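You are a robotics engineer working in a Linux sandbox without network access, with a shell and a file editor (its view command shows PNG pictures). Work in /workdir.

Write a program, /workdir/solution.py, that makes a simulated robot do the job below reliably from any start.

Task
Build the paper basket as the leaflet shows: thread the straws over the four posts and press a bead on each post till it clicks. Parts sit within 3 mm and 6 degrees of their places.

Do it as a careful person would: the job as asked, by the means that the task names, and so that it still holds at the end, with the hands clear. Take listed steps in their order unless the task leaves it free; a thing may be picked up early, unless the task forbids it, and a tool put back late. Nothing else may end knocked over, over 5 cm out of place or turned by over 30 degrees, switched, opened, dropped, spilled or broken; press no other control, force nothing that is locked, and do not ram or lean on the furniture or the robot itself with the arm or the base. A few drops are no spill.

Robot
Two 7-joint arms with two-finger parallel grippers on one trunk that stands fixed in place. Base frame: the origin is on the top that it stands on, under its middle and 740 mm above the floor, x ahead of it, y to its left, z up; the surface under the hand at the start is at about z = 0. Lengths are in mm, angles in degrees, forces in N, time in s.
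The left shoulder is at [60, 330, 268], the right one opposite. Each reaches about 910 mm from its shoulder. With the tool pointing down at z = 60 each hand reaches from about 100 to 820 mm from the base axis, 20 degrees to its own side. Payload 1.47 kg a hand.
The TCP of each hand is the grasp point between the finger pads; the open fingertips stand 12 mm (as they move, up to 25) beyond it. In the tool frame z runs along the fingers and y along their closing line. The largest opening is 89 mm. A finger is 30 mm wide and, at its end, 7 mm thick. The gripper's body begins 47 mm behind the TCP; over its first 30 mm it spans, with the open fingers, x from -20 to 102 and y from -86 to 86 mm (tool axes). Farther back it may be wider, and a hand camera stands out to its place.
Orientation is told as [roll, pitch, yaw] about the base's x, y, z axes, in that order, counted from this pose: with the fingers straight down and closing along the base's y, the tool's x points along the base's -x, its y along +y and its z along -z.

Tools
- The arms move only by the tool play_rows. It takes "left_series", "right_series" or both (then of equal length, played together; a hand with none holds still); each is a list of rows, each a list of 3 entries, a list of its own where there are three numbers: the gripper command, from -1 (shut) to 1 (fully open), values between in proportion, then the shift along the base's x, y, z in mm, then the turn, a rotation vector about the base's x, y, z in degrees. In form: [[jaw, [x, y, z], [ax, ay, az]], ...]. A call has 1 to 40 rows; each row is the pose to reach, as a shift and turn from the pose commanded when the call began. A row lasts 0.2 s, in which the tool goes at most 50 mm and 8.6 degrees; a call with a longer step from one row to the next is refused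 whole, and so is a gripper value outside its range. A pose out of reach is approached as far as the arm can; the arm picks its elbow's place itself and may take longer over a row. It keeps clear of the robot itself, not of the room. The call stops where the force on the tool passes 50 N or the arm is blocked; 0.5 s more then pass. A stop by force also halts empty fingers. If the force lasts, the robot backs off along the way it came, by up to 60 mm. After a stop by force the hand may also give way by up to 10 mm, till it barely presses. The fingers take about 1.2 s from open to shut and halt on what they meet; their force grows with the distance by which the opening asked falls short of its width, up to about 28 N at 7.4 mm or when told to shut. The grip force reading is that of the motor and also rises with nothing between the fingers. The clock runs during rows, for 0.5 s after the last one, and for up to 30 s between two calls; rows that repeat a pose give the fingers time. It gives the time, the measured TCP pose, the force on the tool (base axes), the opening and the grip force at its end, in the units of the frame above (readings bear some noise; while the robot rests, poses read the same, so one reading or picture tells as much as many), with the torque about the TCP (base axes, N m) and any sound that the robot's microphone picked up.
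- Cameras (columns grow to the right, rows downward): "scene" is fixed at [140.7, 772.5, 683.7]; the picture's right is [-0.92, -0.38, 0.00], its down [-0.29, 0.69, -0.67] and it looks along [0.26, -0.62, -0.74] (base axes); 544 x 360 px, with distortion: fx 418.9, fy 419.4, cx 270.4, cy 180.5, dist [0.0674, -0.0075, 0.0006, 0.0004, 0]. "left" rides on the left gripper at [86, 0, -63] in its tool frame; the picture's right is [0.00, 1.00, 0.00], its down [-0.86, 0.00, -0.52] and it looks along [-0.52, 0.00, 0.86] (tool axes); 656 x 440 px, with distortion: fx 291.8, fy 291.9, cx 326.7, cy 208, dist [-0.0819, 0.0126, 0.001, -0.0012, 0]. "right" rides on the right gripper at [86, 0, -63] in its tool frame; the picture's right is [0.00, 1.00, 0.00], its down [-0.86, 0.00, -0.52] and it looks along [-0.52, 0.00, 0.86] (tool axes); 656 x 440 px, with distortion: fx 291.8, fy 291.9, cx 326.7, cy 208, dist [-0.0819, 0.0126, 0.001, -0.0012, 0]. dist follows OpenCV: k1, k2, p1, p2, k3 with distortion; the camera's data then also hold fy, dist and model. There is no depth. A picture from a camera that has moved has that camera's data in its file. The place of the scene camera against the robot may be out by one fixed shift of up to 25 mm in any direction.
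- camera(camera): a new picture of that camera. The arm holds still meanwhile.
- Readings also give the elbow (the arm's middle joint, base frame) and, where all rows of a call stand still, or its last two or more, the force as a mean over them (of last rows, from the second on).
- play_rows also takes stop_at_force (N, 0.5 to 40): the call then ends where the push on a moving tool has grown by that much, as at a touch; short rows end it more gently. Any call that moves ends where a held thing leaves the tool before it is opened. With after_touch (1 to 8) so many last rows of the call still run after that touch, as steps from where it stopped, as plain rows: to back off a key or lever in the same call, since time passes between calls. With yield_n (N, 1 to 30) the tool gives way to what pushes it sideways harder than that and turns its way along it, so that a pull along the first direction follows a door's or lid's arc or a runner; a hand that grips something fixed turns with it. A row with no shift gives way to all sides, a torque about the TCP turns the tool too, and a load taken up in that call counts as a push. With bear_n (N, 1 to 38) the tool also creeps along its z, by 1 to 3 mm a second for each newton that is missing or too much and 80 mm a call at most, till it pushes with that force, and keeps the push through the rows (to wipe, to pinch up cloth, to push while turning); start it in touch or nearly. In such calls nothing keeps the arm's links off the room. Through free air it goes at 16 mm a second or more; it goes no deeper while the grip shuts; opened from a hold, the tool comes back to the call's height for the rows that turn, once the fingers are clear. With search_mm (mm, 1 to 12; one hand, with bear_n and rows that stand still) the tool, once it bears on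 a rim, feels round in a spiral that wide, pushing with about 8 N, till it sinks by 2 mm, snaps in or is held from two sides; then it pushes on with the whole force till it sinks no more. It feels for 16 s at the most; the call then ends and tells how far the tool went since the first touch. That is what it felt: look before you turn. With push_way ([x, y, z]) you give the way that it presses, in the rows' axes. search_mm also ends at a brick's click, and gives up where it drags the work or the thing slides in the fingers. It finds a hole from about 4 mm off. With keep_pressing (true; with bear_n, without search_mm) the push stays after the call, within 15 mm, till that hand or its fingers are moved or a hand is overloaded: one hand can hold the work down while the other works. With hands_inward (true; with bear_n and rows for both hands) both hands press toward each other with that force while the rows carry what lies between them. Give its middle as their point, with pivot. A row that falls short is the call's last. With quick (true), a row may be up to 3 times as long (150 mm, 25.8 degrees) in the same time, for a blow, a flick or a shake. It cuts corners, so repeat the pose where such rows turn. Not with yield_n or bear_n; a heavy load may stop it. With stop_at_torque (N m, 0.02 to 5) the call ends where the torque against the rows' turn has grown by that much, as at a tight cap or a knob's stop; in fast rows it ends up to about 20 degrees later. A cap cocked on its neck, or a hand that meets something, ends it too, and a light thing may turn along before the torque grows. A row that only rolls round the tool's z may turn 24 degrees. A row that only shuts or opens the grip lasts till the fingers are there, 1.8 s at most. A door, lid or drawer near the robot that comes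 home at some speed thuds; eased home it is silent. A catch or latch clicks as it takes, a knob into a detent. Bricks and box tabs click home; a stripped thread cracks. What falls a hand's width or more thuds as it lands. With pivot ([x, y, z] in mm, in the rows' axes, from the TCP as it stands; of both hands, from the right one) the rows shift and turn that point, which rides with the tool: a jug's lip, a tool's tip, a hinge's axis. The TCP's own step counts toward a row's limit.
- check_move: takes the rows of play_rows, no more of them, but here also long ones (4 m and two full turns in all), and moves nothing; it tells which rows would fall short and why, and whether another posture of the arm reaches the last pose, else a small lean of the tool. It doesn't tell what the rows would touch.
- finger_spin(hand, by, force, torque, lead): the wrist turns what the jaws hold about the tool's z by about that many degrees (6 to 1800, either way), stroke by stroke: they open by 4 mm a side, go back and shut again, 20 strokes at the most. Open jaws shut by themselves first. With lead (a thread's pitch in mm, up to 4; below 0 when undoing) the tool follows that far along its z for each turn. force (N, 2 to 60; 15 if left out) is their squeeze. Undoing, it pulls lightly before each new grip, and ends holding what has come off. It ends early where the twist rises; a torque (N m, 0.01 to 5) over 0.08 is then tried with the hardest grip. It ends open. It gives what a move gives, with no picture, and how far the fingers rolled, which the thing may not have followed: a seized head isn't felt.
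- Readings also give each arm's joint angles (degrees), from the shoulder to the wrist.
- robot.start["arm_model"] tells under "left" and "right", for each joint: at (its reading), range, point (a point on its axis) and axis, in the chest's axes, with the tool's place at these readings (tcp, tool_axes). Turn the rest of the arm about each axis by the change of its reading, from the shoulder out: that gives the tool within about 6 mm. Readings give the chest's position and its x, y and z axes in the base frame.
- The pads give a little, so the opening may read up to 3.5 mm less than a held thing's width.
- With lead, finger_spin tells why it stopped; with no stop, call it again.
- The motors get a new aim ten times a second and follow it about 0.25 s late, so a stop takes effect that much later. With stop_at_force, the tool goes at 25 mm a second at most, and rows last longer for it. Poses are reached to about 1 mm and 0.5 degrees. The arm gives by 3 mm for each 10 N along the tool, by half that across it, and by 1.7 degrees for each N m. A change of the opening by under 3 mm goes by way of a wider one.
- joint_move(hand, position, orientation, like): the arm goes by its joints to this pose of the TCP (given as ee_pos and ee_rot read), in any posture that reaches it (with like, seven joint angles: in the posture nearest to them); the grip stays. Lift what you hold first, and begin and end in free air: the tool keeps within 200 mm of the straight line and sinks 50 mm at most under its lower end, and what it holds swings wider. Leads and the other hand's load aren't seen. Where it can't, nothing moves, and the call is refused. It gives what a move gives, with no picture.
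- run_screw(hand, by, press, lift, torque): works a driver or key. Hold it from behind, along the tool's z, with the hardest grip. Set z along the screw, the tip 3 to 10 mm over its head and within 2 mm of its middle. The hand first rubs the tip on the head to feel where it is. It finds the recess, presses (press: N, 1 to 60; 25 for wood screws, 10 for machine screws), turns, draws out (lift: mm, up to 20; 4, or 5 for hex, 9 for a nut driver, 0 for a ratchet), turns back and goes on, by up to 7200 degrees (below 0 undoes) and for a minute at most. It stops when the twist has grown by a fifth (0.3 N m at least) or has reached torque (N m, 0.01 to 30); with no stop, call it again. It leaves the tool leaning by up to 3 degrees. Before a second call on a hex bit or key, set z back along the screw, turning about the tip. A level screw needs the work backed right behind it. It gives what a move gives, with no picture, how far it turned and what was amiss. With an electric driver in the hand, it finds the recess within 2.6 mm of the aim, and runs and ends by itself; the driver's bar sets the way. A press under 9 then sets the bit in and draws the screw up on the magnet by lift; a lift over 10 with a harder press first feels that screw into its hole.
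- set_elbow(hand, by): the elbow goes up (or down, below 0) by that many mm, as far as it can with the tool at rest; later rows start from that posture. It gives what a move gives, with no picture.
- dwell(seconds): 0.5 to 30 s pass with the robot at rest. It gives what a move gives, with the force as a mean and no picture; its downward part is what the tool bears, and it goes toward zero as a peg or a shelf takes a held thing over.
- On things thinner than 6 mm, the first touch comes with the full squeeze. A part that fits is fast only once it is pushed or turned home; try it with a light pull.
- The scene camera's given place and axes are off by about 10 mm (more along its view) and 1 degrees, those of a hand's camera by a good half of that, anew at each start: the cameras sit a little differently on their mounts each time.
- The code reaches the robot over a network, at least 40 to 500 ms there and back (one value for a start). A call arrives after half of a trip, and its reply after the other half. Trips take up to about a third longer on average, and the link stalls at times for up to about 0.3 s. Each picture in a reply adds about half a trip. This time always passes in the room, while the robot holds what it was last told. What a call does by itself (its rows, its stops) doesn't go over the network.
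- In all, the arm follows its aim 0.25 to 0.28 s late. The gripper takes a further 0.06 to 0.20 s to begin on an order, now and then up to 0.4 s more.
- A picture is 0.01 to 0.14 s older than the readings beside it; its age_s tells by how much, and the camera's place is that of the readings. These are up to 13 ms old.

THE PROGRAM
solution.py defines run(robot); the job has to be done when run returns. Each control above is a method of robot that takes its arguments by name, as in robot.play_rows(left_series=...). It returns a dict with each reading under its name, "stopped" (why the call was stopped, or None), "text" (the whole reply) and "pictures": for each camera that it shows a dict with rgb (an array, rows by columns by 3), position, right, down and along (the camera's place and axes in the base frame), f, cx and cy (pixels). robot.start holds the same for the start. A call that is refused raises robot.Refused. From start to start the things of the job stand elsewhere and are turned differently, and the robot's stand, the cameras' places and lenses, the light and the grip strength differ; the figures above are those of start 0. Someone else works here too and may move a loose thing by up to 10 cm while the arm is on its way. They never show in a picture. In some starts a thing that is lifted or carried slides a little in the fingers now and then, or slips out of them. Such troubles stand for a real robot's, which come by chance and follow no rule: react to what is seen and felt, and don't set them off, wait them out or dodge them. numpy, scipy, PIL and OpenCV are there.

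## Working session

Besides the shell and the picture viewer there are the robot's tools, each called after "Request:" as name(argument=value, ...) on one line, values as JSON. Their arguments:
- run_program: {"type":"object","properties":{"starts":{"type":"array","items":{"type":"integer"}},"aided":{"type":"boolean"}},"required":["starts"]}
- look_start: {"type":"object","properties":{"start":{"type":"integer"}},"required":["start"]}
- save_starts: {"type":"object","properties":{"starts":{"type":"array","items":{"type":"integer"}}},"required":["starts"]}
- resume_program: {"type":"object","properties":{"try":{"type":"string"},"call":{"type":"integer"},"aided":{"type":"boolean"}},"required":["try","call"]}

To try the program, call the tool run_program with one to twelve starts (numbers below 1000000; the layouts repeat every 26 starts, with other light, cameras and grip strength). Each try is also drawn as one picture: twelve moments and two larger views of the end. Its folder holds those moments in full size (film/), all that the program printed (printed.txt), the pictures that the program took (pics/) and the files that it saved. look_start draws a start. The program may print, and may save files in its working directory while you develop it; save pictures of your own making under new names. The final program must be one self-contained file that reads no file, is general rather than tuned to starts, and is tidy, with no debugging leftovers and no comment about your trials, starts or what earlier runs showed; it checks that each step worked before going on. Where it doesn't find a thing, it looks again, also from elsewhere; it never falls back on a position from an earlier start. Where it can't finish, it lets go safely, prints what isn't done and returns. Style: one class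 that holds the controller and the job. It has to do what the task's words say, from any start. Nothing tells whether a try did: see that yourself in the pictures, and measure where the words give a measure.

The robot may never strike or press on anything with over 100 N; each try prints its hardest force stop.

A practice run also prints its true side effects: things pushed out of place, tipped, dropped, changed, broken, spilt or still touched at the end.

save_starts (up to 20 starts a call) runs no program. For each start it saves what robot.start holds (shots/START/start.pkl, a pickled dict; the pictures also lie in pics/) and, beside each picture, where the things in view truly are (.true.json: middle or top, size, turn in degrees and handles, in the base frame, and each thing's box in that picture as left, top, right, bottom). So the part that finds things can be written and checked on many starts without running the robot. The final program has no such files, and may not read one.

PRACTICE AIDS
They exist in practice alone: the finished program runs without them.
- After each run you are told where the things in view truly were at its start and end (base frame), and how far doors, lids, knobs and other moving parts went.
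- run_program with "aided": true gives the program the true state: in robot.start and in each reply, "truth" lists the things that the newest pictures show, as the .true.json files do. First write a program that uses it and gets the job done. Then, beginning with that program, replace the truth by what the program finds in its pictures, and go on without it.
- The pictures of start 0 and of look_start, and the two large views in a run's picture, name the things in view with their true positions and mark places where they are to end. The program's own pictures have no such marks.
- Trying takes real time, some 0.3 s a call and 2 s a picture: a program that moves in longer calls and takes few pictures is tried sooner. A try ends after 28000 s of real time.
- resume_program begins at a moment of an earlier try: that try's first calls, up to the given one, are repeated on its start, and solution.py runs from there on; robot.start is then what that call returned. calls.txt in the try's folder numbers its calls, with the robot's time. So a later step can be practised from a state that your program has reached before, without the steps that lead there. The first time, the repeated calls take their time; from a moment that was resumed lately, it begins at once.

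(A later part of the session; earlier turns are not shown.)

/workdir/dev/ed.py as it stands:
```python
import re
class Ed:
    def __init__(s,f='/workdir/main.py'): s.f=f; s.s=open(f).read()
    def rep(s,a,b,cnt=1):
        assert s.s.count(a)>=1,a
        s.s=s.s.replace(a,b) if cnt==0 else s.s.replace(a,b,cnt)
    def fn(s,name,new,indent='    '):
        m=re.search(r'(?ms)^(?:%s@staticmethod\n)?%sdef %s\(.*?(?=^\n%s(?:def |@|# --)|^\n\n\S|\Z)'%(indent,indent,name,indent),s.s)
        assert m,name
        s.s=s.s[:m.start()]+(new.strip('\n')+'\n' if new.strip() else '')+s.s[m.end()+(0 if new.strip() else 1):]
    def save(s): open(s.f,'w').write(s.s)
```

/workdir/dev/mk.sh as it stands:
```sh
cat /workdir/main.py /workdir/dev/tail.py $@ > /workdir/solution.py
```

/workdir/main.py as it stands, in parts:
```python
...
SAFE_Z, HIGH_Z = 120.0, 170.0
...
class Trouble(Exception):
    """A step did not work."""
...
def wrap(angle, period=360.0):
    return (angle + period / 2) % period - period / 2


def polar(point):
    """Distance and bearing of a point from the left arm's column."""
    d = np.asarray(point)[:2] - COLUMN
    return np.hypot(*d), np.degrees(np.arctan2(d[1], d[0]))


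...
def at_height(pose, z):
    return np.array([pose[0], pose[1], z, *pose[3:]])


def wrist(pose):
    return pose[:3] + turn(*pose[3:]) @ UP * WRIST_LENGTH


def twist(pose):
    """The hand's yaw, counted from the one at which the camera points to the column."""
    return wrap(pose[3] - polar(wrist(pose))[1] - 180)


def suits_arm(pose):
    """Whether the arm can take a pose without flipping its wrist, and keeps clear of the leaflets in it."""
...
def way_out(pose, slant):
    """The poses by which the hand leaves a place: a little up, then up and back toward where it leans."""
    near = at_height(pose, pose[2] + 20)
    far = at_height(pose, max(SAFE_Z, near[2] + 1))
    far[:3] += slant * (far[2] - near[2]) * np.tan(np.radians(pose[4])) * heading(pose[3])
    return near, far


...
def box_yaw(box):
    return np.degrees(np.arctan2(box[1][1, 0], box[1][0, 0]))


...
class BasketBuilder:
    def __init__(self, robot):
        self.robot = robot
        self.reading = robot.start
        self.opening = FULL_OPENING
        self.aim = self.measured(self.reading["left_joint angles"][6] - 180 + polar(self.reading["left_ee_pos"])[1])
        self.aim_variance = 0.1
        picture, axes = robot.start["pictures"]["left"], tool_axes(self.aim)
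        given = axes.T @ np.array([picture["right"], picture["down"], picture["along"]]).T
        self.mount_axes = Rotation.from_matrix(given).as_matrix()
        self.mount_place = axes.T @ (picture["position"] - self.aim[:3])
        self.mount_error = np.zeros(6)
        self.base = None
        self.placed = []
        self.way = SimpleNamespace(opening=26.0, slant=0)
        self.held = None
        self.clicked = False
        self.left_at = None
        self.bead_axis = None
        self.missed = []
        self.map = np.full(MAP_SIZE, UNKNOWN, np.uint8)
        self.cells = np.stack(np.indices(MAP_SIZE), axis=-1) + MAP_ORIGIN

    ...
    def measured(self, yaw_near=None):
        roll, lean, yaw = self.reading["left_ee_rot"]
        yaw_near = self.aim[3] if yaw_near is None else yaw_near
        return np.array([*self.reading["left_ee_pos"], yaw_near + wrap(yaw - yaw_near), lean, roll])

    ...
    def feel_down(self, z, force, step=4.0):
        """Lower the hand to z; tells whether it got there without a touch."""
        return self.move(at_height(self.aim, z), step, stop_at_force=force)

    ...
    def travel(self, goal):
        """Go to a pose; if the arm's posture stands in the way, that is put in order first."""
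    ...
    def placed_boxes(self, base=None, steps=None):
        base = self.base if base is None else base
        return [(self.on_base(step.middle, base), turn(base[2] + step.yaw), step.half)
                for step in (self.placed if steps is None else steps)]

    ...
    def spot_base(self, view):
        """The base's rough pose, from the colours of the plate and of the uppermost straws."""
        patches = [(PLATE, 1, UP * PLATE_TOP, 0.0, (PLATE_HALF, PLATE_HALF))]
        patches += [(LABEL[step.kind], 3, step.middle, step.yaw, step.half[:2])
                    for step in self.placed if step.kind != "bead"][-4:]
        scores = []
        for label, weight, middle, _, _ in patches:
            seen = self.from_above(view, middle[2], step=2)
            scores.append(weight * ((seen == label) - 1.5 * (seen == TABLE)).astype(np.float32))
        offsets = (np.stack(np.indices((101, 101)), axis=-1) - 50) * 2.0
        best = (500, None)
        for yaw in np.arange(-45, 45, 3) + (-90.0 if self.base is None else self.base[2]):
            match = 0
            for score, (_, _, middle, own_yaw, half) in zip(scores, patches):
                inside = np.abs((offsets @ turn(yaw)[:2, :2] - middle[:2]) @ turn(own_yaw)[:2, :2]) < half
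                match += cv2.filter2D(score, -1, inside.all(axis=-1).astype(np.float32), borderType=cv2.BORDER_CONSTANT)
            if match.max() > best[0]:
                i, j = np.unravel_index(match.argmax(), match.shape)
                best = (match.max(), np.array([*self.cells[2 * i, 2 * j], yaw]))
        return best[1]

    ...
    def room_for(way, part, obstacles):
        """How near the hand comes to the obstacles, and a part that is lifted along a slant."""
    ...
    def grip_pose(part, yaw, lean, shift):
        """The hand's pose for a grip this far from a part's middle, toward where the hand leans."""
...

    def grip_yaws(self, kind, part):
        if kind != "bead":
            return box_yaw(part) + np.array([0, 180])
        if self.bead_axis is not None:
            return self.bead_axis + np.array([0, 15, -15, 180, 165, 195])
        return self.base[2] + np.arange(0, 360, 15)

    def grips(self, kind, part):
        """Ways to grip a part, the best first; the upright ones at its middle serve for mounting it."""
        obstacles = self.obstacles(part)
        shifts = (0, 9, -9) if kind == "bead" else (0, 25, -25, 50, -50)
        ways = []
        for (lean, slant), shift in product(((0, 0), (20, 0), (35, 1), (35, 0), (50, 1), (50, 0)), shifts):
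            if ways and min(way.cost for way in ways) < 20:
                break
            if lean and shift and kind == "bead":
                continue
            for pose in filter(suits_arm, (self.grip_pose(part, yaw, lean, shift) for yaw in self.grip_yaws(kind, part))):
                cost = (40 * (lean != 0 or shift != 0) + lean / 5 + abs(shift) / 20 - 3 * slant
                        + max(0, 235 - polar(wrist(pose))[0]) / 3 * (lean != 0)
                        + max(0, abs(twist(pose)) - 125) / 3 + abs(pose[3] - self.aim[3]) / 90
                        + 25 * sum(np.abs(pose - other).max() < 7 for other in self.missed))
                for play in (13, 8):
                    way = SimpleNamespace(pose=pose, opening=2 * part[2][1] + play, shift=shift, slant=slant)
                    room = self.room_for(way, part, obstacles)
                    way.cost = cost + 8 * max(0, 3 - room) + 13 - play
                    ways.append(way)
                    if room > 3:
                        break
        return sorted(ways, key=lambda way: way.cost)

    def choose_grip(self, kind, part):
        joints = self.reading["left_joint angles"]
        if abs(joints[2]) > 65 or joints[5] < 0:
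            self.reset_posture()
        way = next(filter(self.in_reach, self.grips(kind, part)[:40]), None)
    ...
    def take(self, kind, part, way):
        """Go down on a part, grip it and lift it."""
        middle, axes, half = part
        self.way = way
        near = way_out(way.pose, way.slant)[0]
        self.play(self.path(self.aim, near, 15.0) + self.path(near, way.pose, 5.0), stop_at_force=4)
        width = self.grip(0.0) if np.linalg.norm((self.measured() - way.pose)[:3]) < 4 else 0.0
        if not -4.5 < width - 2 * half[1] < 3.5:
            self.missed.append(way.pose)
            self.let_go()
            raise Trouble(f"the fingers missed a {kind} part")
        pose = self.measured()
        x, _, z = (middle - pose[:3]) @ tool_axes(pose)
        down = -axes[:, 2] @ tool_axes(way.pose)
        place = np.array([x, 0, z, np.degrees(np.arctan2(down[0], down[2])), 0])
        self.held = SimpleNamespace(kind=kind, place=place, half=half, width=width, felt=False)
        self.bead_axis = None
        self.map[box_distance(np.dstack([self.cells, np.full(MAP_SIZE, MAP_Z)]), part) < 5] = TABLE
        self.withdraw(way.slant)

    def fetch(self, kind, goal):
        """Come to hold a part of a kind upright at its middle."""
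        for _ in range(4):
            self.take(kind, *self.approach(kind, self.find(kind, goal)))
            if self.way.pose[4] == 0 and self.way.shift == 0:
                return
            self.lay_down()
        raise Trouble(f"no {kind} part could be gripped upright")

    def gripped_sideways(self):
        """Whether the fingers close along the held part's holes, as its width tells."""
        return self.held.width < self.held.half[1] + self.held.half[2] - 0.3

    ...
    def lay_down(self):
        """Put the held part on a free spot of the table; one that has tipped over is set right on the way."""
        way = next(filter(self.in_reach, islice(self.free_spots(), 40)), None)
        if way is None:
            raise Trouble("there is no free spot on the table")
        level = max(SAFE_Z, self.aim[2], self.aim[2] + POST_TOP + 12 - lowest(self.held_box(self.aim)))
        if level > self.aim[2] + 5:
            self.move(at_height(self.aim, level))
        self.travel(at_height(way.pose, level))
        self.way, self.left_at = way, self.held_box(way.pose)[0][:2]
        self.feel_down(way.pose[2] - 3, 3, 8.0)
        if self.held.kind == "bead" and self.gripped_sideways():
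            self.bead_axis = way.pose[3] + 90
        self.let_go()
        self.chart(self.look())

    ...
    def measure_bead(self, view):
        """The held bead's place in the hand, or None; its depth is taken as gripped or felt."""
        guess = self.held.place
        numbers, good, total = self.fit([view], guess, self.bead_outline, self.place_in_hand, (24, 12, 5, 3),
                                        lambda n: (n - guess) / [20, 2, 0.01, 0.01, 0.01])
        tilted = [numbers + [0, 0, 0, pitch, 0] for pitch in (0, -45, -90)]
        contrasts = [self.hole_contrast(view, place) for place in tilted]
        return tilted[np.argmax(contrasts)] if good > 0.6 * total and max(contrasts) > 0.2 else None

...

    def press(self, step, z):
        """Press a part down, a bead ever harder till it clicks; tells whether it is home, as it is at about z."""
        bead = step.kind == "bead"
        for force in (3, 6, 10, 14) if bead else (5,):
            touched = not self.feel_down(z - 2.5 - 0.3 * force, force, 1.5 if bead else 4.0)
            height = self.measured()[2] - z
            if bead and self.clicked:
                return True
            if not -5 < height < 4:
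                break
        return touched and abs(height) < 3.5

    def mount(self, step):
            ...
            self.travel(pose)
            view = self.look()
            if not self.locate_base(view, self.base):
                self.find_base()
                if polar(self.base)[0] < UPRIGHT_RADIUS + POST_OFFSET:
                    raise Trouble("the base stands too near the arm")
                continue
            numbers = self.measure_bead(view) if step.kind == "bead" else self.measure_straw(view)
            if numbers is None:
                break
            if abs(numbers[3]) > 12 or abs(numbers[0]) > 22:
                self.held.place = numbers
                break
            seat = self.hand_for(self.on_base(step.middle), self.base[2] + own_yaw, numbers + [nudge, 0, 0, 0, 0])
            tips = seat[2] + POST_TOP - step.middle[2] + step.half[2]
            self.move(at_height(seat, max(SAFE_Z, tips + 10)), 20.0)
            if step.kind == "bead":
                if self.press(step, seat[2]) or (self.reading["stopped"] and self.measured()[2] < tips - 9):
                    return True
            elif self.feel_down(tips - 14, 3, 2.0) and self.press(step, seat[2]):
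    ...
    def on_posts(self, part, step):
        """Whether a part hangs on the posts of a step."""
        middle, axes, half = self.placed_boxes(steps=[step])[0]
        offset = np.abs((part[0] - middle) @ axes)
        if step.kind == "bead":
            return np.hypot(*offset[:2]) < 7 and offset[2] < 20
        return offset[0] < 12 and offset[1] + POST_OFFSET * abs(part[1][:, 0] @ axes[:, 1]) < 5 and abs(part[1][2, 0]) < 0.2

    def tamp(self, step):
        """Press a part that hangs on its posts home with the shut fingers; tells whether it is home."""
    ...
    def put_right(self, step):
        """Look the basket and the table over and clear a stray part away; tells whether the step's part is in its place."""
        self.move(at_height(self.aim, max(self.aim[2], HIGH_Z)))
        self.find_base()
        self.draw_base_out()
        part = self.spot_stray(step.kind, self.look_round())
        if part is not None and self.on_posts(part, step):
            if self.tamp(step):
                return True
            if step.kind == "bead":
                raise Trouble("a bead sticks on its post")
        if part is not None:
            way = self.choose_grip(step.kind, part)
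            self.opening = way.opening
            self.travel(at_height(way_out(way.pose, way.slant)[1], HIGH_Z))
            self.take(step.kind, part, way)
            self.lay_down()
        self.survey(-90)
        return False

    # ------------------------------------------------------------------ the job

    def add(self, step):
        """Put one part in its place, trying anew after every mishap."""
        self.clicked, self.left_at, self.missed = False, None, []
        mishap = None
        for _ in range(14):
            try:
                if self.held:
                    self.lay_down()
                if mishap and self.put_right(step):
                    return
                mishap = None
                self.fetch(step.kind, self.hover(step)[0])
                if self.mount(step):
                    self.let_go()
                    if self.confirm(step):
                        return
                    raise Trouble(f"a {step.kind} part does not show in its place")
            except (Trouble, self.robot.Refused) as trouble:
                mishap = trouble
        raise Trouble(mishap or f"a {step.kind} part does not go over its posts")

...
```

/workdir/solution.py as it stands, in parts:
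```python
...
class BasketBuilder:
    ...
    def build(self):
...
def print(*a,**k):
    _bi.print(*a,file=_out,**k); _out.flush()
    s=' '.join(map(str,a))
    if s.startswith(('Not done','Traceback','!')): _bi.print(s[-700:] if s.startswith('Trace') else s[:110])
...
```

```bash
cd /workdir/dev && cat > edit4.py <<'E'
from ed import Ed
e=Ed()
e.rep("max(contrasts) > 0.2 else None","max(contrasts) > -0.2 else None")
e.rep("self.bead_axis = None\n        self.missed","self.regrip_yaw = None\n        self.missed")
e.fn('grip_yaws','''
    def grip_yaws(self, kind, part):
        """The yaws at which a part can be gripped, each with its cost; a bead that is being turned over has its own."""
        if kind != "bead":
            return [(box_yaw(part), 0), (box_yaw(part) + 180, 0)]
        if self.regrip_yaw is None:
            return [(self.base[2] + yaw, 0) for yaw in range(0, 360, 15)]
        return [(self.regrip_yaw + off, 1.5 * abs(wrap(off, 180)) + 15 * (abs(off) > 90)) for off in range(-180, 180, 15)]
''')
e.fn('grips','''
    def grips(self, kind, part):
        """Ways to grip a part, the best first; the upright ones near its middle serve for mounting it."""
        obstacles = self.obstacles(part)
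        shifts = (-6, 0, 9) if kind == "bead" else (0, 25, -25, 50, -50)
        ways = []
        for (lean, slant), shift in product(((0, 0), (20, 0), (35, 1), (35, 0), (50, 1), (50, 0)), shifts):
            if ways and min(way.cost for way in ways) < 20:
                break
            if lean and shift and kind == "bead":
                continue
            for yaw, cost in self.grip_yaws(kind, part):
                pose = self.grip_pose(part, yaw, lean, shift)
                if not suits_arm(pose):
                    continue
                cost += (40 * (lean != 0 or abs(shift) > 10) + lean / 5 + abs(shift) / 20 - 3 * slant
                         + max(0, 235 - polar(wrist(pose))[0]) / 3 * (lean != 0)
                         + max(0, abs(twist(pose)) - 125) / 3 + abs(pose[3] - self.aim[3]) / 90
                         + 25 * sum(np.abs(pose - other).max() < 7 for other in self.missed))
                for play in (13, 8):
                    way = SimpleNamespace(pose=pose, opening=2 * part[2][1] + play, shift=shift, slant=slant)
                    room = self.room_for(way, part, obstacles)
                    way.cost = cost + 8 * max(0, 3 - room) + 13 - play
                    ways.append(way)
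                    if room > 3:
                        break
        return sorted(ways, key=lambda way: way.cost)
''')
e.rep("width=width, felt=False)\n        self.bead_axis = None\n","width=width, felt=False, askew=0)\n        self.regrip_yaw = None\n")
e.rep("if self.way.pose[4] == 0 and self.way.shift == 0:","if self.way.pose[4] == 0 and abs(self.way.shift) < 10:")
e.rep('''        if self.held.kind == "bead" and self.gripped_sideways():
            self.bead_axis = way.pose[3] + 90
''','''        self.regrip_yaw = way.pose[3] + (90 if self.gripped_sideways() else self.held.askew)
''')
e.rep('''            if numbers is None:
                break
''','''            if numbers is None:
                self.held.askew = 45
                break
''')
e.fn('press','''
    def press(self, step, z):
        """Press a part home, where the hand is at about z; a bead is pressed ever harder till it clicks."""
        if step.kind != "bead":
            return not self.feel_down(z - 4, 5) and abs(self.measured()[2] - z) < 3.5
        for force in (3, 6, 10, 14):
            self.feel_down(z - 2.5 - 0.3 * force, force, 1.5)
            if self.clicked or not -5 < self.measured()[2] - z < 4:
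                break
        return self.clicked
''')
e.rep('''        if part is not None and self.on_posts(part, step):
            if self.tamp(step):
                return True
            if step.kind == "bead":
                raise Trouble("a bead sticks on its post")
        if part is not None:
            way = self.choose_grip(step.kind, part)
            self.opening = way.opening
            self.travel(at_height(way_out(way.pose, way.slant)[1], HIGH_Z))
            self.take(step.kind, part, way)
            self.lay_down()
''','''        if part is not None:
            hangs = self.on_posts(part, step)
            if hangs and self.tamp(step):
                return True
            upside_down = hangs and step.kind == "bead"
            if upside_down:
                part = self.placed_boxes(steps=[step])[0]
            way = self.choose_grip(step.kind, part)
            self.opening = way.opening
            self.travel(at_height(way_out(way.pose, way.slant)[1], HIGH_Z))
            self.take(step.kind, part, way)
            if upside_down:
                self.held.place[3] = -90
            self.lay_down()
''')
e.rep('''"""Look the basket and the table over and clear a stray part away; tells whether the step's part is in its place."""''',
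'''"""Look the basket and the table over and clear a stray part away; tells whether the step's part is in its place.

        A bead that does not click is upside down; it is taken off and laid down twice with a leaning hand.
        """''')
e.rep("self.clicked, self.left_at, self.missed = False, None, []","self.clicked, self.left_at, self.regrip_yaw, self.missed = False, None, None, []")
e.rep("for _ in range(14):","for _ in range(25):")
e.rep('''        for yaw in np.arange(-45, 45, 3) + (-90.0 if self.base is None else self.base[2]):
            match = 0
''','''        for swing in range(-180, 180, 3) if self.placed else range(-45, 45, 3):
            yaw, match = swing + (-90.0 if self.base is None else self.base[2]), -abs(swing)
''')
e.save()
E
python3 edit4.py && cd .. && python3 -c "import main" && grep -n "bead_axis" main.py dev/tail.py
```

```text
(no output)
```

```bash
cd /workdir/dev && python3 - <<'E'
from ed import Ed
e=Ed()
e.rep('''        for swing in range(-180, 180, 3) if self.placed else range(-45, 45, 3):
            yaw, match = swing + (-90.0 if self.base is None else self.base[2]), -abs(swing)
''','''        for swing in range(-99, 100, 3) if self.placed else range(-45, 45, 3):
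            yaw, match = swing + (-90.0 if self.base is None else self.base[2]), -4 * abs(swing)
''')
e.save()
E
cat > x3.py <<'E'
# drop parts on purpose while they are carried
P_DROP={'bead':0.3,'straw':0.16}; MAXD=5
def _main(rec):
    b=BasketBuilder(rec); rng=np.random.default_rng(int(abs(rec.start['left_ee_pos'][0]*1000+rec.start['left_ee_pos'][1]*10))+SEED)
    st=SimpleNamespace(plan=None,n=0,calls=0)
    mount=b.mount
    def m(step):
        st.plan=None; st.calls=0
        if st.n<MAXD and rng.random()<P_DROP['bead' if step.kind=='bead' else 'straw']:
            st.plan=(rng.choice([1,1,2,2,3]),rng.uniform(0.5,1))
        try: return mount(step)
        finally: st.plan=None
    b.mount=m
    def hook(n,kw):
        if n!='play_rows' or not st.plan or not b.held: return None
        st.calls+=1
        if st.calls<st.plan[0]: return None
        rows=kw['left_series']; k=max(1,int(len(rows)*(st.plan[1] if st.calls<3 else st.plan[1]-0.5)))
        print('! part %d: DROP in call %d row %d/%d'%(len(b.placed),st.calls,k,len(rows))); st.plan=None; st.n+=1
        z=[0,0,0]
        rec.r.play_rows(**{**kw,'left_series':rows[:k]})
        rec.r.play_rows(left_series=[[-0.3,z,z]]*2); rep=dict(rec.r.play_rows(left_series=[[-1,z,z]]*2))
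        rep['stopped']='the held thing left the tool'
        return rep
    rec.hook=hook
    b.build()
SEED=0
E
cd .. && sh dev/mk.sh dev/x3.py && python3 -c "import ast;ast.parse(open('solution.py').read())"
```

```text
(no output)
```

Request:
run_program(starts=[22,23,24,25,26,27], aided=true)

```text
start 22: the program ran to its end; ended at 930 s after 423 calls; force stops 0; side effects: none; picture: runs/018_start22/film.png
truly, at the start (base frame, mm): basket base middle [385.0, 232.0, 38.0], turned -84.0 degrees; blue straw middle [313.0, 34.0, 6.0], turned -93.0 degrees; blue straw middle [261.0, 454.0, 6.0], turned -89.0 degrees; black straw middle [367.0, 415.0, 6.0], turned -99.0 degrees; black straw middle [143.0, 166.0, 6.0], turned -78.0 degrees; purple straw middle [177.0, 397.0, 6.0], turned -59.0 degrees; purple straw middle [422.0, 64.0, 6.0], turned -97.0 degrees; black straw middle [231.0, 81.0, 6.0], turned -115.0 degrees; black straw middle [313.0, 437.0, 6.0], turned -105.0 degrees; teal straw middle [428.0, 403.0, 6.0], turned -98.0 degrees; teal straw middle [372.0, 35.0, 6.0], turned -91.0 degrees; wooden bead middle [263.0, 292.0, 8.0], turned -19.0 degrees; wooden bead middle [257.0, 349.0, 8.0], turned -18.0 degrees; wooden bead middle [218.0, 272.0, 8.0], turned -9.0 degrees; wooden bead middle [201.0, 229.0, 8.0], turned -10.0 degrees; bearing block middle [408.0, -90.0, 14.0], turned -96.0 degrees
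truly, at the end (base frame, mm): basket base middle [385.0, 234.0, 38.0], turned -83.0 degrees; blue straw middle [435.0, 240.0, 14.0], turned -83.0 degrees; blue straw middle [336.0, 227.0, 14.0], turned -83.0 degrees; black straw middle [379.0, 283.0, 25.0], turned 7.0 degrees; black straw middle [392.0, 185.0, 47.0], turned 7.0 degrees; purple straw middle [336.0, 227.0, 36.0], turned -82.0 degrees; purple straw middle [435.0, 240.0, 36.0], turned -83.0 degrees; black straw middle [391.0, 185.0, 25.0], turned -173.0 degrees; black straw middle [379.0, 283.0, 47.0], turned 8.0 degrees; teal straw middle [435.0, 241.0, 58.0], turned -83.0 degrees; teal straw middle [335.0, 228.0, 58.0], turned -82.0 degrees; wooden bead middle [441.0, 191.0, 71.0], turned 132.0 degrees; wooden bead middle [428.0, 290.0, 71.0], turned 96.0 degrees; wooden bead middle [329.0, 277.0, 71.0], turned 52.0 degrees; wooden bead middle [342.0, 178.0, 71.0], turned -116.0 degrees; leaflet middle [592.0, 195.0, 133.0], turned -96.0 degrees
! part 8: DROP in call 1 row 5/6
! part 8: a part slipped out of the fingers
! part 8: DROP in call 2 row 1/1
! part 8: a part slipped out of the fingers
! part 8: the fingers missed a teal part
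! part 8: not mounted
! part 8: the fingers missed a teal part
! part 9: the fingers missed a teal part

start 23: the program ran to its end; ended at 1368 s after 685 calls; force stops 0; side effects: none; picture: runs/018_start23/film.png
truly, at the start (base frame, mm): basket base middle [356.0, 241.0, 38.0], turned -104.0 degrees; blue straw middle [318.0, 57.0, 6.0], turned -86.0 degrees; blue straw middle [163.0, 394.0, 6.0], turned -92.0 degrees; black straw middle [364.0, 430.0, 6.0], turned -91.0 degrees; black straw middle [168.0, 102.0, 6.0], turned -103.0 degrees; purple straw middle [234.0, 395.0, 6.0], turned -125.0 degrees; purple straw middle [409.0, 66.0, 6.0], turned -95.0 degrees; black straw middle [247.0, 78.0, 6.0], turned -104.0 degrees; black straw middle [316.0, 419.0, 6.0], turned -86.0 degrees; teal straw middle [430.0, 453.0, 6.0], turned -119.0 degrees; teal straw middle [361.0, 64.0, 6.0], turned -94.0 degrees; wooden bead middle [173.0, 233.0, 8.0], turned 13.0 degrees; wooden bead middle [247.0, 275.0, 8.0], turned 13.0 degrees; wooden bead middle [226.0, 205.0, 8.0], turned -11.0 degrees; wooden bead middle [184.0, 290.0, 8.0], turned 32.0 degrees; leaflet middle [605.0, 232.0, 133.0], turned -97.0 degrees
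truly, at the end (base frame, mm): basket base middle [361.0, 242.0, 38.0], turned -103.0 degrees; blue straw middle [411.0, 231.0, 14.0], turned -103.0 degrees; blue straw middle [312.0, 252.0, 14.0], turned -103.0 degrees; black straw middle [373.0, 290.0, 47.0], turned 168.0 degrees; black straw middle [350.0, 193.0, 47.0], turned -13.0 degrees; purple straw middle [313.0, 253.0, 36.0], turned -103.0 degrees; purple straw middle [410.0, 231.0, 36.0], turned -103.0 degrees; black straw middle [350.0, 193.0, 25.0], turned -13.0 degrees; black straw middle [372.0, 290.0, 25.0], turned 167.0 degrees; teal straw middle [313.0, 252.0, 58.0], turned -103.0 degrees; teal straw middle [410.0, 231.0, 58.0], turned -102.0 degrees; wooden bead middle [301.0, 204.0, 71.0], turned 121.0 degrees; wooden bead middle [421.0, 280.0, 71.0], turned 14.0 degrees; wooden bead middle [399.0, 182.0, 71.0], turned -176.0 degrees; wooden bead middle [323.0, 302.0, 71.0], turned 123.0 degrees; leaflet middle [605.0, 232.0, 133.0], turned -97.0 degrees
! part 9: DROP in call 2 row 1/1
! part 9: a part slipped out of the fingers
! part 12: DROP in call 1 row 13/24
! part 12: a part slipped out of the fingers
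! part 12: DROP in call 2 row 1/2
! part 12: a part slipped out of the fingers
! part 12: DROP in call 2 row 1/2
! part 12: a part slipped out of the fingers
! part 12: not mounted
! part 12: DROP in call 2 row 1/2
! part 12: a part slipped out of the fingers
! part 12: not mounted
! part 12: a part slipped out of the fingers
! part 12: not mounted
! part 12: not mounted
! part 12: a bead part does not show in its place
! part 12: not mounted
! part 13: not mounted
! part 13: not mounted
! part 13: a bead part does not show in its place
! part 13: not mounted

start 24: the program ran to its end; ended at 976 s after 450 calls; force stops 0; side effects: none; picture: runs/018_start24/film.png
truly, at the start (base frame, mm): basket base middle [335.0, 232.0, 38.0], turned -80.0 degrees; blue straw middle [330.0, 70.0, 6.0], turned -90.0 degrees; blue straw middle [185.0, 344.0, 6.0], turned -94.0 degrees; black straw middle [362.0, 412.0, 6.0], turned -86.0 degrees; black straw middle [118.0, 157.0, 6.0], turned -121.0 degrees; purple straw middle [238.0, 477.0, 6.0], turned -99.0 degrees; purple straw middle [412.0, 61.0, 6.0], turned -88.0 degrees; black straw middle [275.0, 49.0, 6.0], turned -69.0 degrees; black straw middle [282.0, 430.0, 6.0], turned -89.0 degrees; teal straw middle [421.0, 456.0, 6.0], turned -111.0 degrees; teal straw middle [364.0, 68.0, 6.0], turned -91.0 degrees; wooden bead middle [229.0, 330.0, 8.0], turned -10.0 degrees; wooden bead middle [271.0, 337.0, 8.0], turned -13.0 degrees; wooden bead middle [218.0, 234.0, 8.0], turned -21.0 degrees; wooden bead middle [211.0, 157.0, 8.0], turned 18.0 degrees; bearing block middle [408.0, -90.0, 14.0], turned -96.0 degrees
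truly, at the end (base frame, mm): basket base middle [338.0, 237.0, 38.0], turned -79.0 degrees; blue straw middle [387.0, 246.0, 14.0], turned -79.0 degrees; blue straw middle [290.0, 228.0, 14.0], turned -79.0 degrees; black straw middle [329.0, 285.0, 25.0], turned 11.0 degrees; black straw middle [349.0, 188.0, 47.0], turned 11.0 degrees; purple straw middle [290.0, 227.0, 36.0], turned 101.0 degrees; purple straw middle [387.0, 247.0, 36.0], turned -78.0 degrees; black straw middle [349.0, 188.0, 25.0], turned 11.0 degrees; black straw middle [328.0, 286.0, 47.0], turned 11.0 degrees; teal straw middle [289.0, 227.0, 58.0], turned 101.0 degrees; teal straw middle [387.0, 246.0, 58.0], turned -79.0 degrees; wooden bead middle [299.0, 178.0, 71.0], turned -54.0 degrees; wooden bead middle [378.0, 296.0, 71.0], turned -42.0 degrees; wooden bead middle [279.0, 276.0, 71.0], turned -170.0 degrees; wooden bead middle [397.0, 197.0, 71.0], turned 12.0 degrees; leaflet middle [584.0, 251.0, 133.0], turned -92.0 degrees
! part 1: DROP in call 1 row 8/10
! part 1: a part slipped out of the fingers
! part 7: a black part lies out of reach
! part 7: a part slipped out of the fingers
! part 10: DROP in call 1 row 23/25
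! part 10: a part slipped out of the fingers
! part 13: DROP in call 1 row 17/30
! part 13: a part slipped out of the fingers
! part 13: the fingers missed a bead part
! part 13: the fingers missed a bead part

start 25: the program ran to its end; ended at 685 s after 300 calls; force stops 0; side effects: none; picture: runs/018_start25/film.png
truly, at the start (base frame, mm): basket base middle [346.0, 251.0, 38.0], turned -91.0 degrees; blue straw middle [310.0, 89.0, 6.0], turned -94.0 degrees; blue straw middle [272.0, 443.0, 6.0], turned -91.0 degrees; black straw middle [358.0, 408.0, 6.0], turned -90.0 degrees; black straw middle [122.0, 102.0, 6.0], turned -120.0 degrees; purple straw middle [177.0, 394.0, 6.0], turned -86.0 degrees; purple straw middle [406.0, 53.0, 6.0], turned -84.0 degrees; black straw middle [252.0, 57.0, 6.0], turned -83.0 degrees; black straw middle [313.0, 399.0, 6.0], turned -83.0 degrees; teal straw middle [407.0, 429.0, 6.0], turned -93.0 degrees; teal straw middle [350.0, 35.0, 6.0], turned -95.0 degrees; wooden bead middle [171.0, 215.0, 8.0], turned -4.0 degrees; wooden bead middle [350.0, 137.0, 8.0], turned -1.0 degrees; wooden bead middle [222.0, 220.0, 8.0], turned -29.0 degrees; wooden bead middle [243.0, 262.0, 8.0], turned -25.0 degrees; leaflet middle [569.0, 173.0, 133.0], turned -81.0 degrees
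truly, at the end (base frame, mm): basket base middle [347.0, 253.0, 38.0], turned -90.0 degrees; blue straw middle [397.0, 254.0, 14.0], turned -90.0 degrees; blue straw middle [298.0, 253.0, 14.0], turned -90.0 degrees; black straw middle [348.0, 303.0, 47.0], turned 0.0 degrees; black straw middle [348.0, 204.0, 47.0], turned 0.0 degrees; purple straw middle [298.0, 253.0, 36.0], turned -90.0 degrees; purple straw middle [398.0, 254.0, 36.0], turned -90.0 degrees; black straw middle [348.0, 203.0, 25.0], turned 0.0 degrees; black straw middle [348.0, 303.0, 25.0], turned 180.0 degrees; teal straw middle [397.0, 253.0, 58.0], turned -90.0 degrees; teal straw middle [297.0, 253.0, 58.0], turned -90.0 degrees; wooden bead middle [297.0, 203.0, 71.0], turned 26.0 degrees; wooden bead middle [397.0, 303.0, 71.0], turned -180.0 degrees; wooden bead middle [297.0, 303.0, 71.0], turned 179.0 degrees; wooden bead middle [397.0, 203.0, 71.0], turned 0.0 degrees; leaflet middle [577.0, 172.0, 133.0], turned -83.0 degrees
! part 8: DROP in call 1 row 4/7
! part 8: a part slipped out of the fingers

start 26: the program ran to its end; ended at 845 s after 378 calls; force stops 0; side effects: none; picture: runs/018_start26/film.png
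truly, at the start (base frame, mm): basket base middle [323.0, 231.0, 38.0], turned -97.0 degrees; blue straw middle [316.0, 59.0, 6.0], turned -88.0 degrees; blue straw middle [275.0, 414.0, 6.0], turned -97.0 degrees; black straw middle [354.0, 390.0, 6.0], turned -90.0 degrees; black straw middle [160.0, 154.0, 6.0], turned -66.0 degrees; purple straw middle [190.0, 444.0, 6.0], turned -119.0 degrees; purple straw middle [410.0, 78.0, 6.0], turned -90.0 degrees; black straw middle [253.0, 39.0, 6.0], turned -91.0 degrees; black straw middle [317.0, 411.0, 6.0], turned -89.0 degrees; teal straw middle [391.0, 414.0, 6.0], turned -89.0 degrees; teal straw middle [368.0, 65.0, 6.0], turned -90.0 degrees; wooden bead middle [169.0, 280.0, 8.0], turned -31.0 degrees; wooden bead middle [221.0, 297.0, 8.0], turned 23.0 degrees; wooden bead middle [224.0, 219.0, 8.0], turned 7.0 degrees; wooden bead middle [223.0, 138.0, 8.0], turned -30.0 degrees; bearing block middle [473.0, -85.0, 14.0], turned -83.0 degrees
truly, at the end (base frame, mm): basket base middle [331.0, 228.0, 38.0], turned -97.0 degrees; blue straw middle [380.0, 222.0, 14.0], turned -97.0 degrees; blue straw middle [282.0, 234.0, 14.0], turned -97.0 degrees; black straw middle [337.0, 277.0, 25.0], turned -6.0 degrees; black straw middle [325.0, 178.0, 47.0], turned -7.0 degrees; purple straw middle [282.0, 234.0, 36.0], turned -97.0 degrees; purple straw middle [381.0, 221.0, 36.0], turned -97.0 degrees; black straw middle [324.0, 178.0, 25.0], turned -7.0 degrees; black straw middle [337.0, 277.0, 47.0], turned 173.0 degrees; teal straw middle [282.0, 233.0, 58.0], turned -97.0 degrees; teal straw middle [380.0, 221.0, 58.0], turned -97.0 degrees; wooden bead middle [275.0, 184.0, 71.0], turned -52.0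 degrees; wooden bead middle [287.0, 283.0, 71.0], turned 25.0 degrees; wooden bead middle [387.0, 271.0, 71.0], turned -141.0 degrees; wooden bead middle [375.0, 172.0, 71.0], turned 59.0 degrees; leaflet middle [565.0, 289.0, 133.0], turned -100.0 degrees
! part 0: DROP in call 2 row 1/1
! part 0: a part slipped out of the fingers
! part 0: not mounted
! part 0: not mounted
! part 5: DROP in call 1 row 4/8
! part 5: a part slipped out of the fingers

start 27: the program ran to its end; ended at 835 s after 362 calls; force stops 0; side effects: none; picture: runs/018_start27/film.png
truly, at the start (base frame, mm): basket base middle [351.0, 224.0, 38.0], turned -89.0 degrees; blue straw middle [324.0, 40.0, 6.0], turned -93.0 degrees; blue straw middle [277.0, 435.0, 6.0], turned -86.0 degrees; black straw middle [370.0, 408.0, 6.0], turned -84.0 degrees; black straw middle [151.0, 141.0, 6.0], turned -111.0 degrees; purple straw middle [185.0, 447.0, 6.0], turned -74.0 degrees; purple straw middle [438.0, 43.0, 6.0], turned -106.0 degrees; black straw middle [248.0, 35.0, 6.0], turned -83.0 degrees; black straw middle [320.0, 420.0, 6.0], turned -90.0 degrees; teal straw middle [433.0, 447.0, 6.0], turned -78.0 degrees; teal straw middle [379.0, 40.0, 6.0], turned -79.0 degrees; wooden bead middle [199.0, 301.0, 8.0], turned 16.0 degrees; wooden bead middle [234.0, 323.0, 8.0], turned 2.0 degrees; wooden bead middle [288.0, 325.0, 8.0], turned 27.0 degrees; wooden bead middle [225.0, 262.0, 8.0], turned 11.0 degrees; bearing block middle [473.0, -85.0, 14.0], turned -83.0 degrees
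truly, at the end (base frame, mm): basket base middle [353.0, 221.0, 38.0], turned -88.0 degrees; blue straw middle [404.0, 223.0, 14.0], turned -88.0 degrees; blue straw middle [303.0, 220.0, 14.0], turned -88.0 degrees; black straw middle [352.0, 271.0, 25.0], turned 2.0 degrees; black straw middle [354.0, 171.0, 47.0], turned 2.0 degrees; purple straw middle [304.0, 220.0, 36.0], turned -88.0 degrees; purple straw middle [403.0, 223.0, 36.0], turned -88.0 degrees; black straw middle [355.0, 171.0, 25.0], turned 2.0 degrees; black straw middle [352.0, 271.0, 47.0], turned 2.0 degrees; teal straw middle [303.0, 220.0, 58.0], turned -88.0 degrees; teal straw middle [403.0, 223.0, 58.0], turned -88.0 degrees; wooden bead middle [305.0, 170.0, 71.0], turned -120.0 degrees; wooden bead middle [402.0, 273.0, 71.0], turned 26.0 degrees; wooden bead middle [405.0, 173.0, 71.0], turned 162.0 degrees; wooden bead middle [302.0, 270.0, 71.0], turned -179.0 degrees; leaflet middle [586.0, 292.0, 133.0], turned -87.0 degrees
! part 8: DROP in call 1 row 6/7
! part 8: a part slipped out of the fingers
! part 8: DROP in call 2 row 1/1
! part 8: a part slipped out of the fingers
! part 11: a part slipped out of the fingers
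! part 11: DROP in call 1 row 22/24
! part 11: a part slipped out of the fingers
```

```bash
cd /workdir && cat > dev/lg.py <<'E'
import sys,glob,re
run=glob.glob('/workdir/runs/%s'%sys.argv[1])[0]; a,b=int(sys.argv[2]),int(sys.argv[3]); full=len(sys.argv)>4
part=-1
for l in open(run+'/log.txt'):
    l=l.rstrip()
    if l.startswith('part '): part=int(l.split()[1])
    if not a<=part<=b: continue
    if not full:
        if re.match(r'\s+\.\d+ t',l) and "['" not in l: continue
        if re.match(r'\s+\.\d+ pic \d+\s*$',l): continue
        if l.startswith('  base True'): continue
    l=re.sub(r'\s+',' ',l).replace('(left hand)','').replace('stopped in row','row').replace('[ ','[').replace('wooden ','')
    print(l[:230])
E
python3 dev/lg.py 018_start22 8 9
```

```text
part 8
 take teal [427.5 401.4 5.5] 81.7 grip [427.5 401.4 27. -98.3 0. 0. ] shift 0 op 26.0 slant 0 cost 0.8
! part 8: DROP in call 1 row 5/6
! part 8: a part slipped out of the fingers
 .164 pic 36 ['teal straw [421. 237. 58.] y-83.0 t0']
 stray (array([420.6, 237.3, 57. ]), np.float64(-82.9), np.float64(0.3))
 take teal [420.6 237.3 57. ] -82.9 grip [420.6 237.3 78.5 -262.9 0. 0. ] shift 0 op 26.0 slant 0 cost 0.8
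 LAY DOWN [-0.2 0. 21.9 0.3 0. ] 13.1
 .182 t383 [293.5, 133.8, 27.0] [0.1, -0.3, 97.2] Fz 0.1 op 12.5 force=3 ['row 12 : touch']
 .185 pic 42 ['teal straw [294. 134. 6.] y-83.0 t0']
 take teal [293.2 136.3 5.5] 97.2 grip [293.2 136.3 27. -262.8 0. 0. ] shift 0 op 26.0 slant 0 cost 1.9
 .197 pic 46 ['HELD [1.5 -0.1 22.3] tilt 0']
 in hand [-0.4 0. 22.1 0. 0. ] [2. -0.1 22.1 0.2 0.2] 58/63@0
! part 8: DROP in call 2 row 1/1
! part 8: a part slipped out of the fingers
 .203 pic 47 ['teal straw [475. 246. 7.] y-84.0 t90']
 stray None
 take teal [474.8 243.6 5.5] 96.2 grip [474.8 243.6 27. -83.8 0. 0. ] shift 0 op 26.0 slant 0 cost 0.1
 .221 t477 [474.9, 242.8, 33.3] [0.5, 0.3, -83.9] Fz -0.5 op 26.1 force=4 ['row 10 : touch']
! part 8: the fingers missed a teal part
 .226 pic 56 ['leaflet [592. 195. 133.] y-96.0 t0']
 stray None
 take teal [474.8 249.1 5.5] 96.4 grip [474.8 249.1 27. -263.6 0. 0. ] shift 0 op 26.0 slant 0 cost 1.9
 .248 pic 65 ['HELD [3.4 -0.2 19.8] tilt 90']
 in hand [0.8 0. 20.8 0. 0. ] None 23/63@-52 24/63@-51
! part 8: not mounted
 LAY DOWN [0.8 0. 20.8 0. 0. ] 10.9
 .255 pic 66 ['teal straw [299. 178. 6.] y-63.0 t180']
 take teal [298.6 179.6 5.5] 117.1 grip [298.6 179.6 27. -242.9 0. 0. ] shift 0 op 26.0 slant 0 cost 37.4
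 .259 t566 [298.4, 180.5, 35.2] [-0.5, 0.0, 117.2] Fz 0.8 op 25.9 force=4 ['row 10 : touch']
! part 8: the fingers missed a teal part
 .264 pic 68 ['black straw [392. 184. 52.] y7.0 t5']
 stray None
 take teal [298.5 179.8 5.5] 116.9 grip [287.2 202.1 27. -243.1 0. 0. ] shift 25 op 26.0 slant 0 cost 43.0
 LAY DOWN [24.5 0. 21.4 0. 0. ] 13.4
 .287 t638 [273.7, 194.6, 27.0] [0.3, -0.2, 116.8] Fz 0.9 op 12.7 force=3 ['row 12 : touch']
 .290 pic 77 ['teal straw [286. 171. 6.] y-63.0 t180']
 take teal [284.6 173.1 5.5] 116.7 grip [284.6 173.1 27. -243.3 0. 0. ] shift 0 op 26.0 slant 0 cost 37.6
 .298 pic 79 ['HELD [3.3 0.4 21.1] tilt 180']
 in hand [1.3 0. 21.5 0. 0. ] [3.5 -0.1 21.5 -0.1 0.1] 59/63@-0
 .301 t665 [434.4, 243.6, 78.8] [-0.4, 0.0, 97.3] Fz 0.6 op 13.0 force=5 ['row 4 : touch']
 pressed True -0.2
 .304 pic 80 ['teal straw [435. 240. 58.] y-83.0 t180']
 share 1.0
part 9
 take teal [372.3 36.6 5.5] 88.6 grip [372.3 36.6 27. -271.4 0. 0. ] shift 0 op 26.0 slant 0 cost 0.1
! part 9: the fingers missed a teal part
 .314 pic 82 ['teal straw [325. 68. 6.] y-88.0 t0']
 stray None
 take teal [324.4 69.5 5.5] 91.5 grip [324.4 69.5 27. -268.5 0. 0. ] shift 0 op 26.0 slant 0 cost 2.0
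 .336 pic 91 ['HELD [2.5 0.2 20.4] tilt 0']
 in hand [1. 0. 20.7 0. 0. ] [3.1 -0.2 20.7 0.2 0.3] 60/63@0
 .339 t755 [334.5, 231.1, 78.2] [0.3, 0.1, 97.2] Fz 1.9 op 12.9 force=5 ['row 4 : touch']
 pressed True -0.0
 .342 pic 92 ['teal straw [335. 228. 58.] y-83.0 t0']
 share 1.0
```

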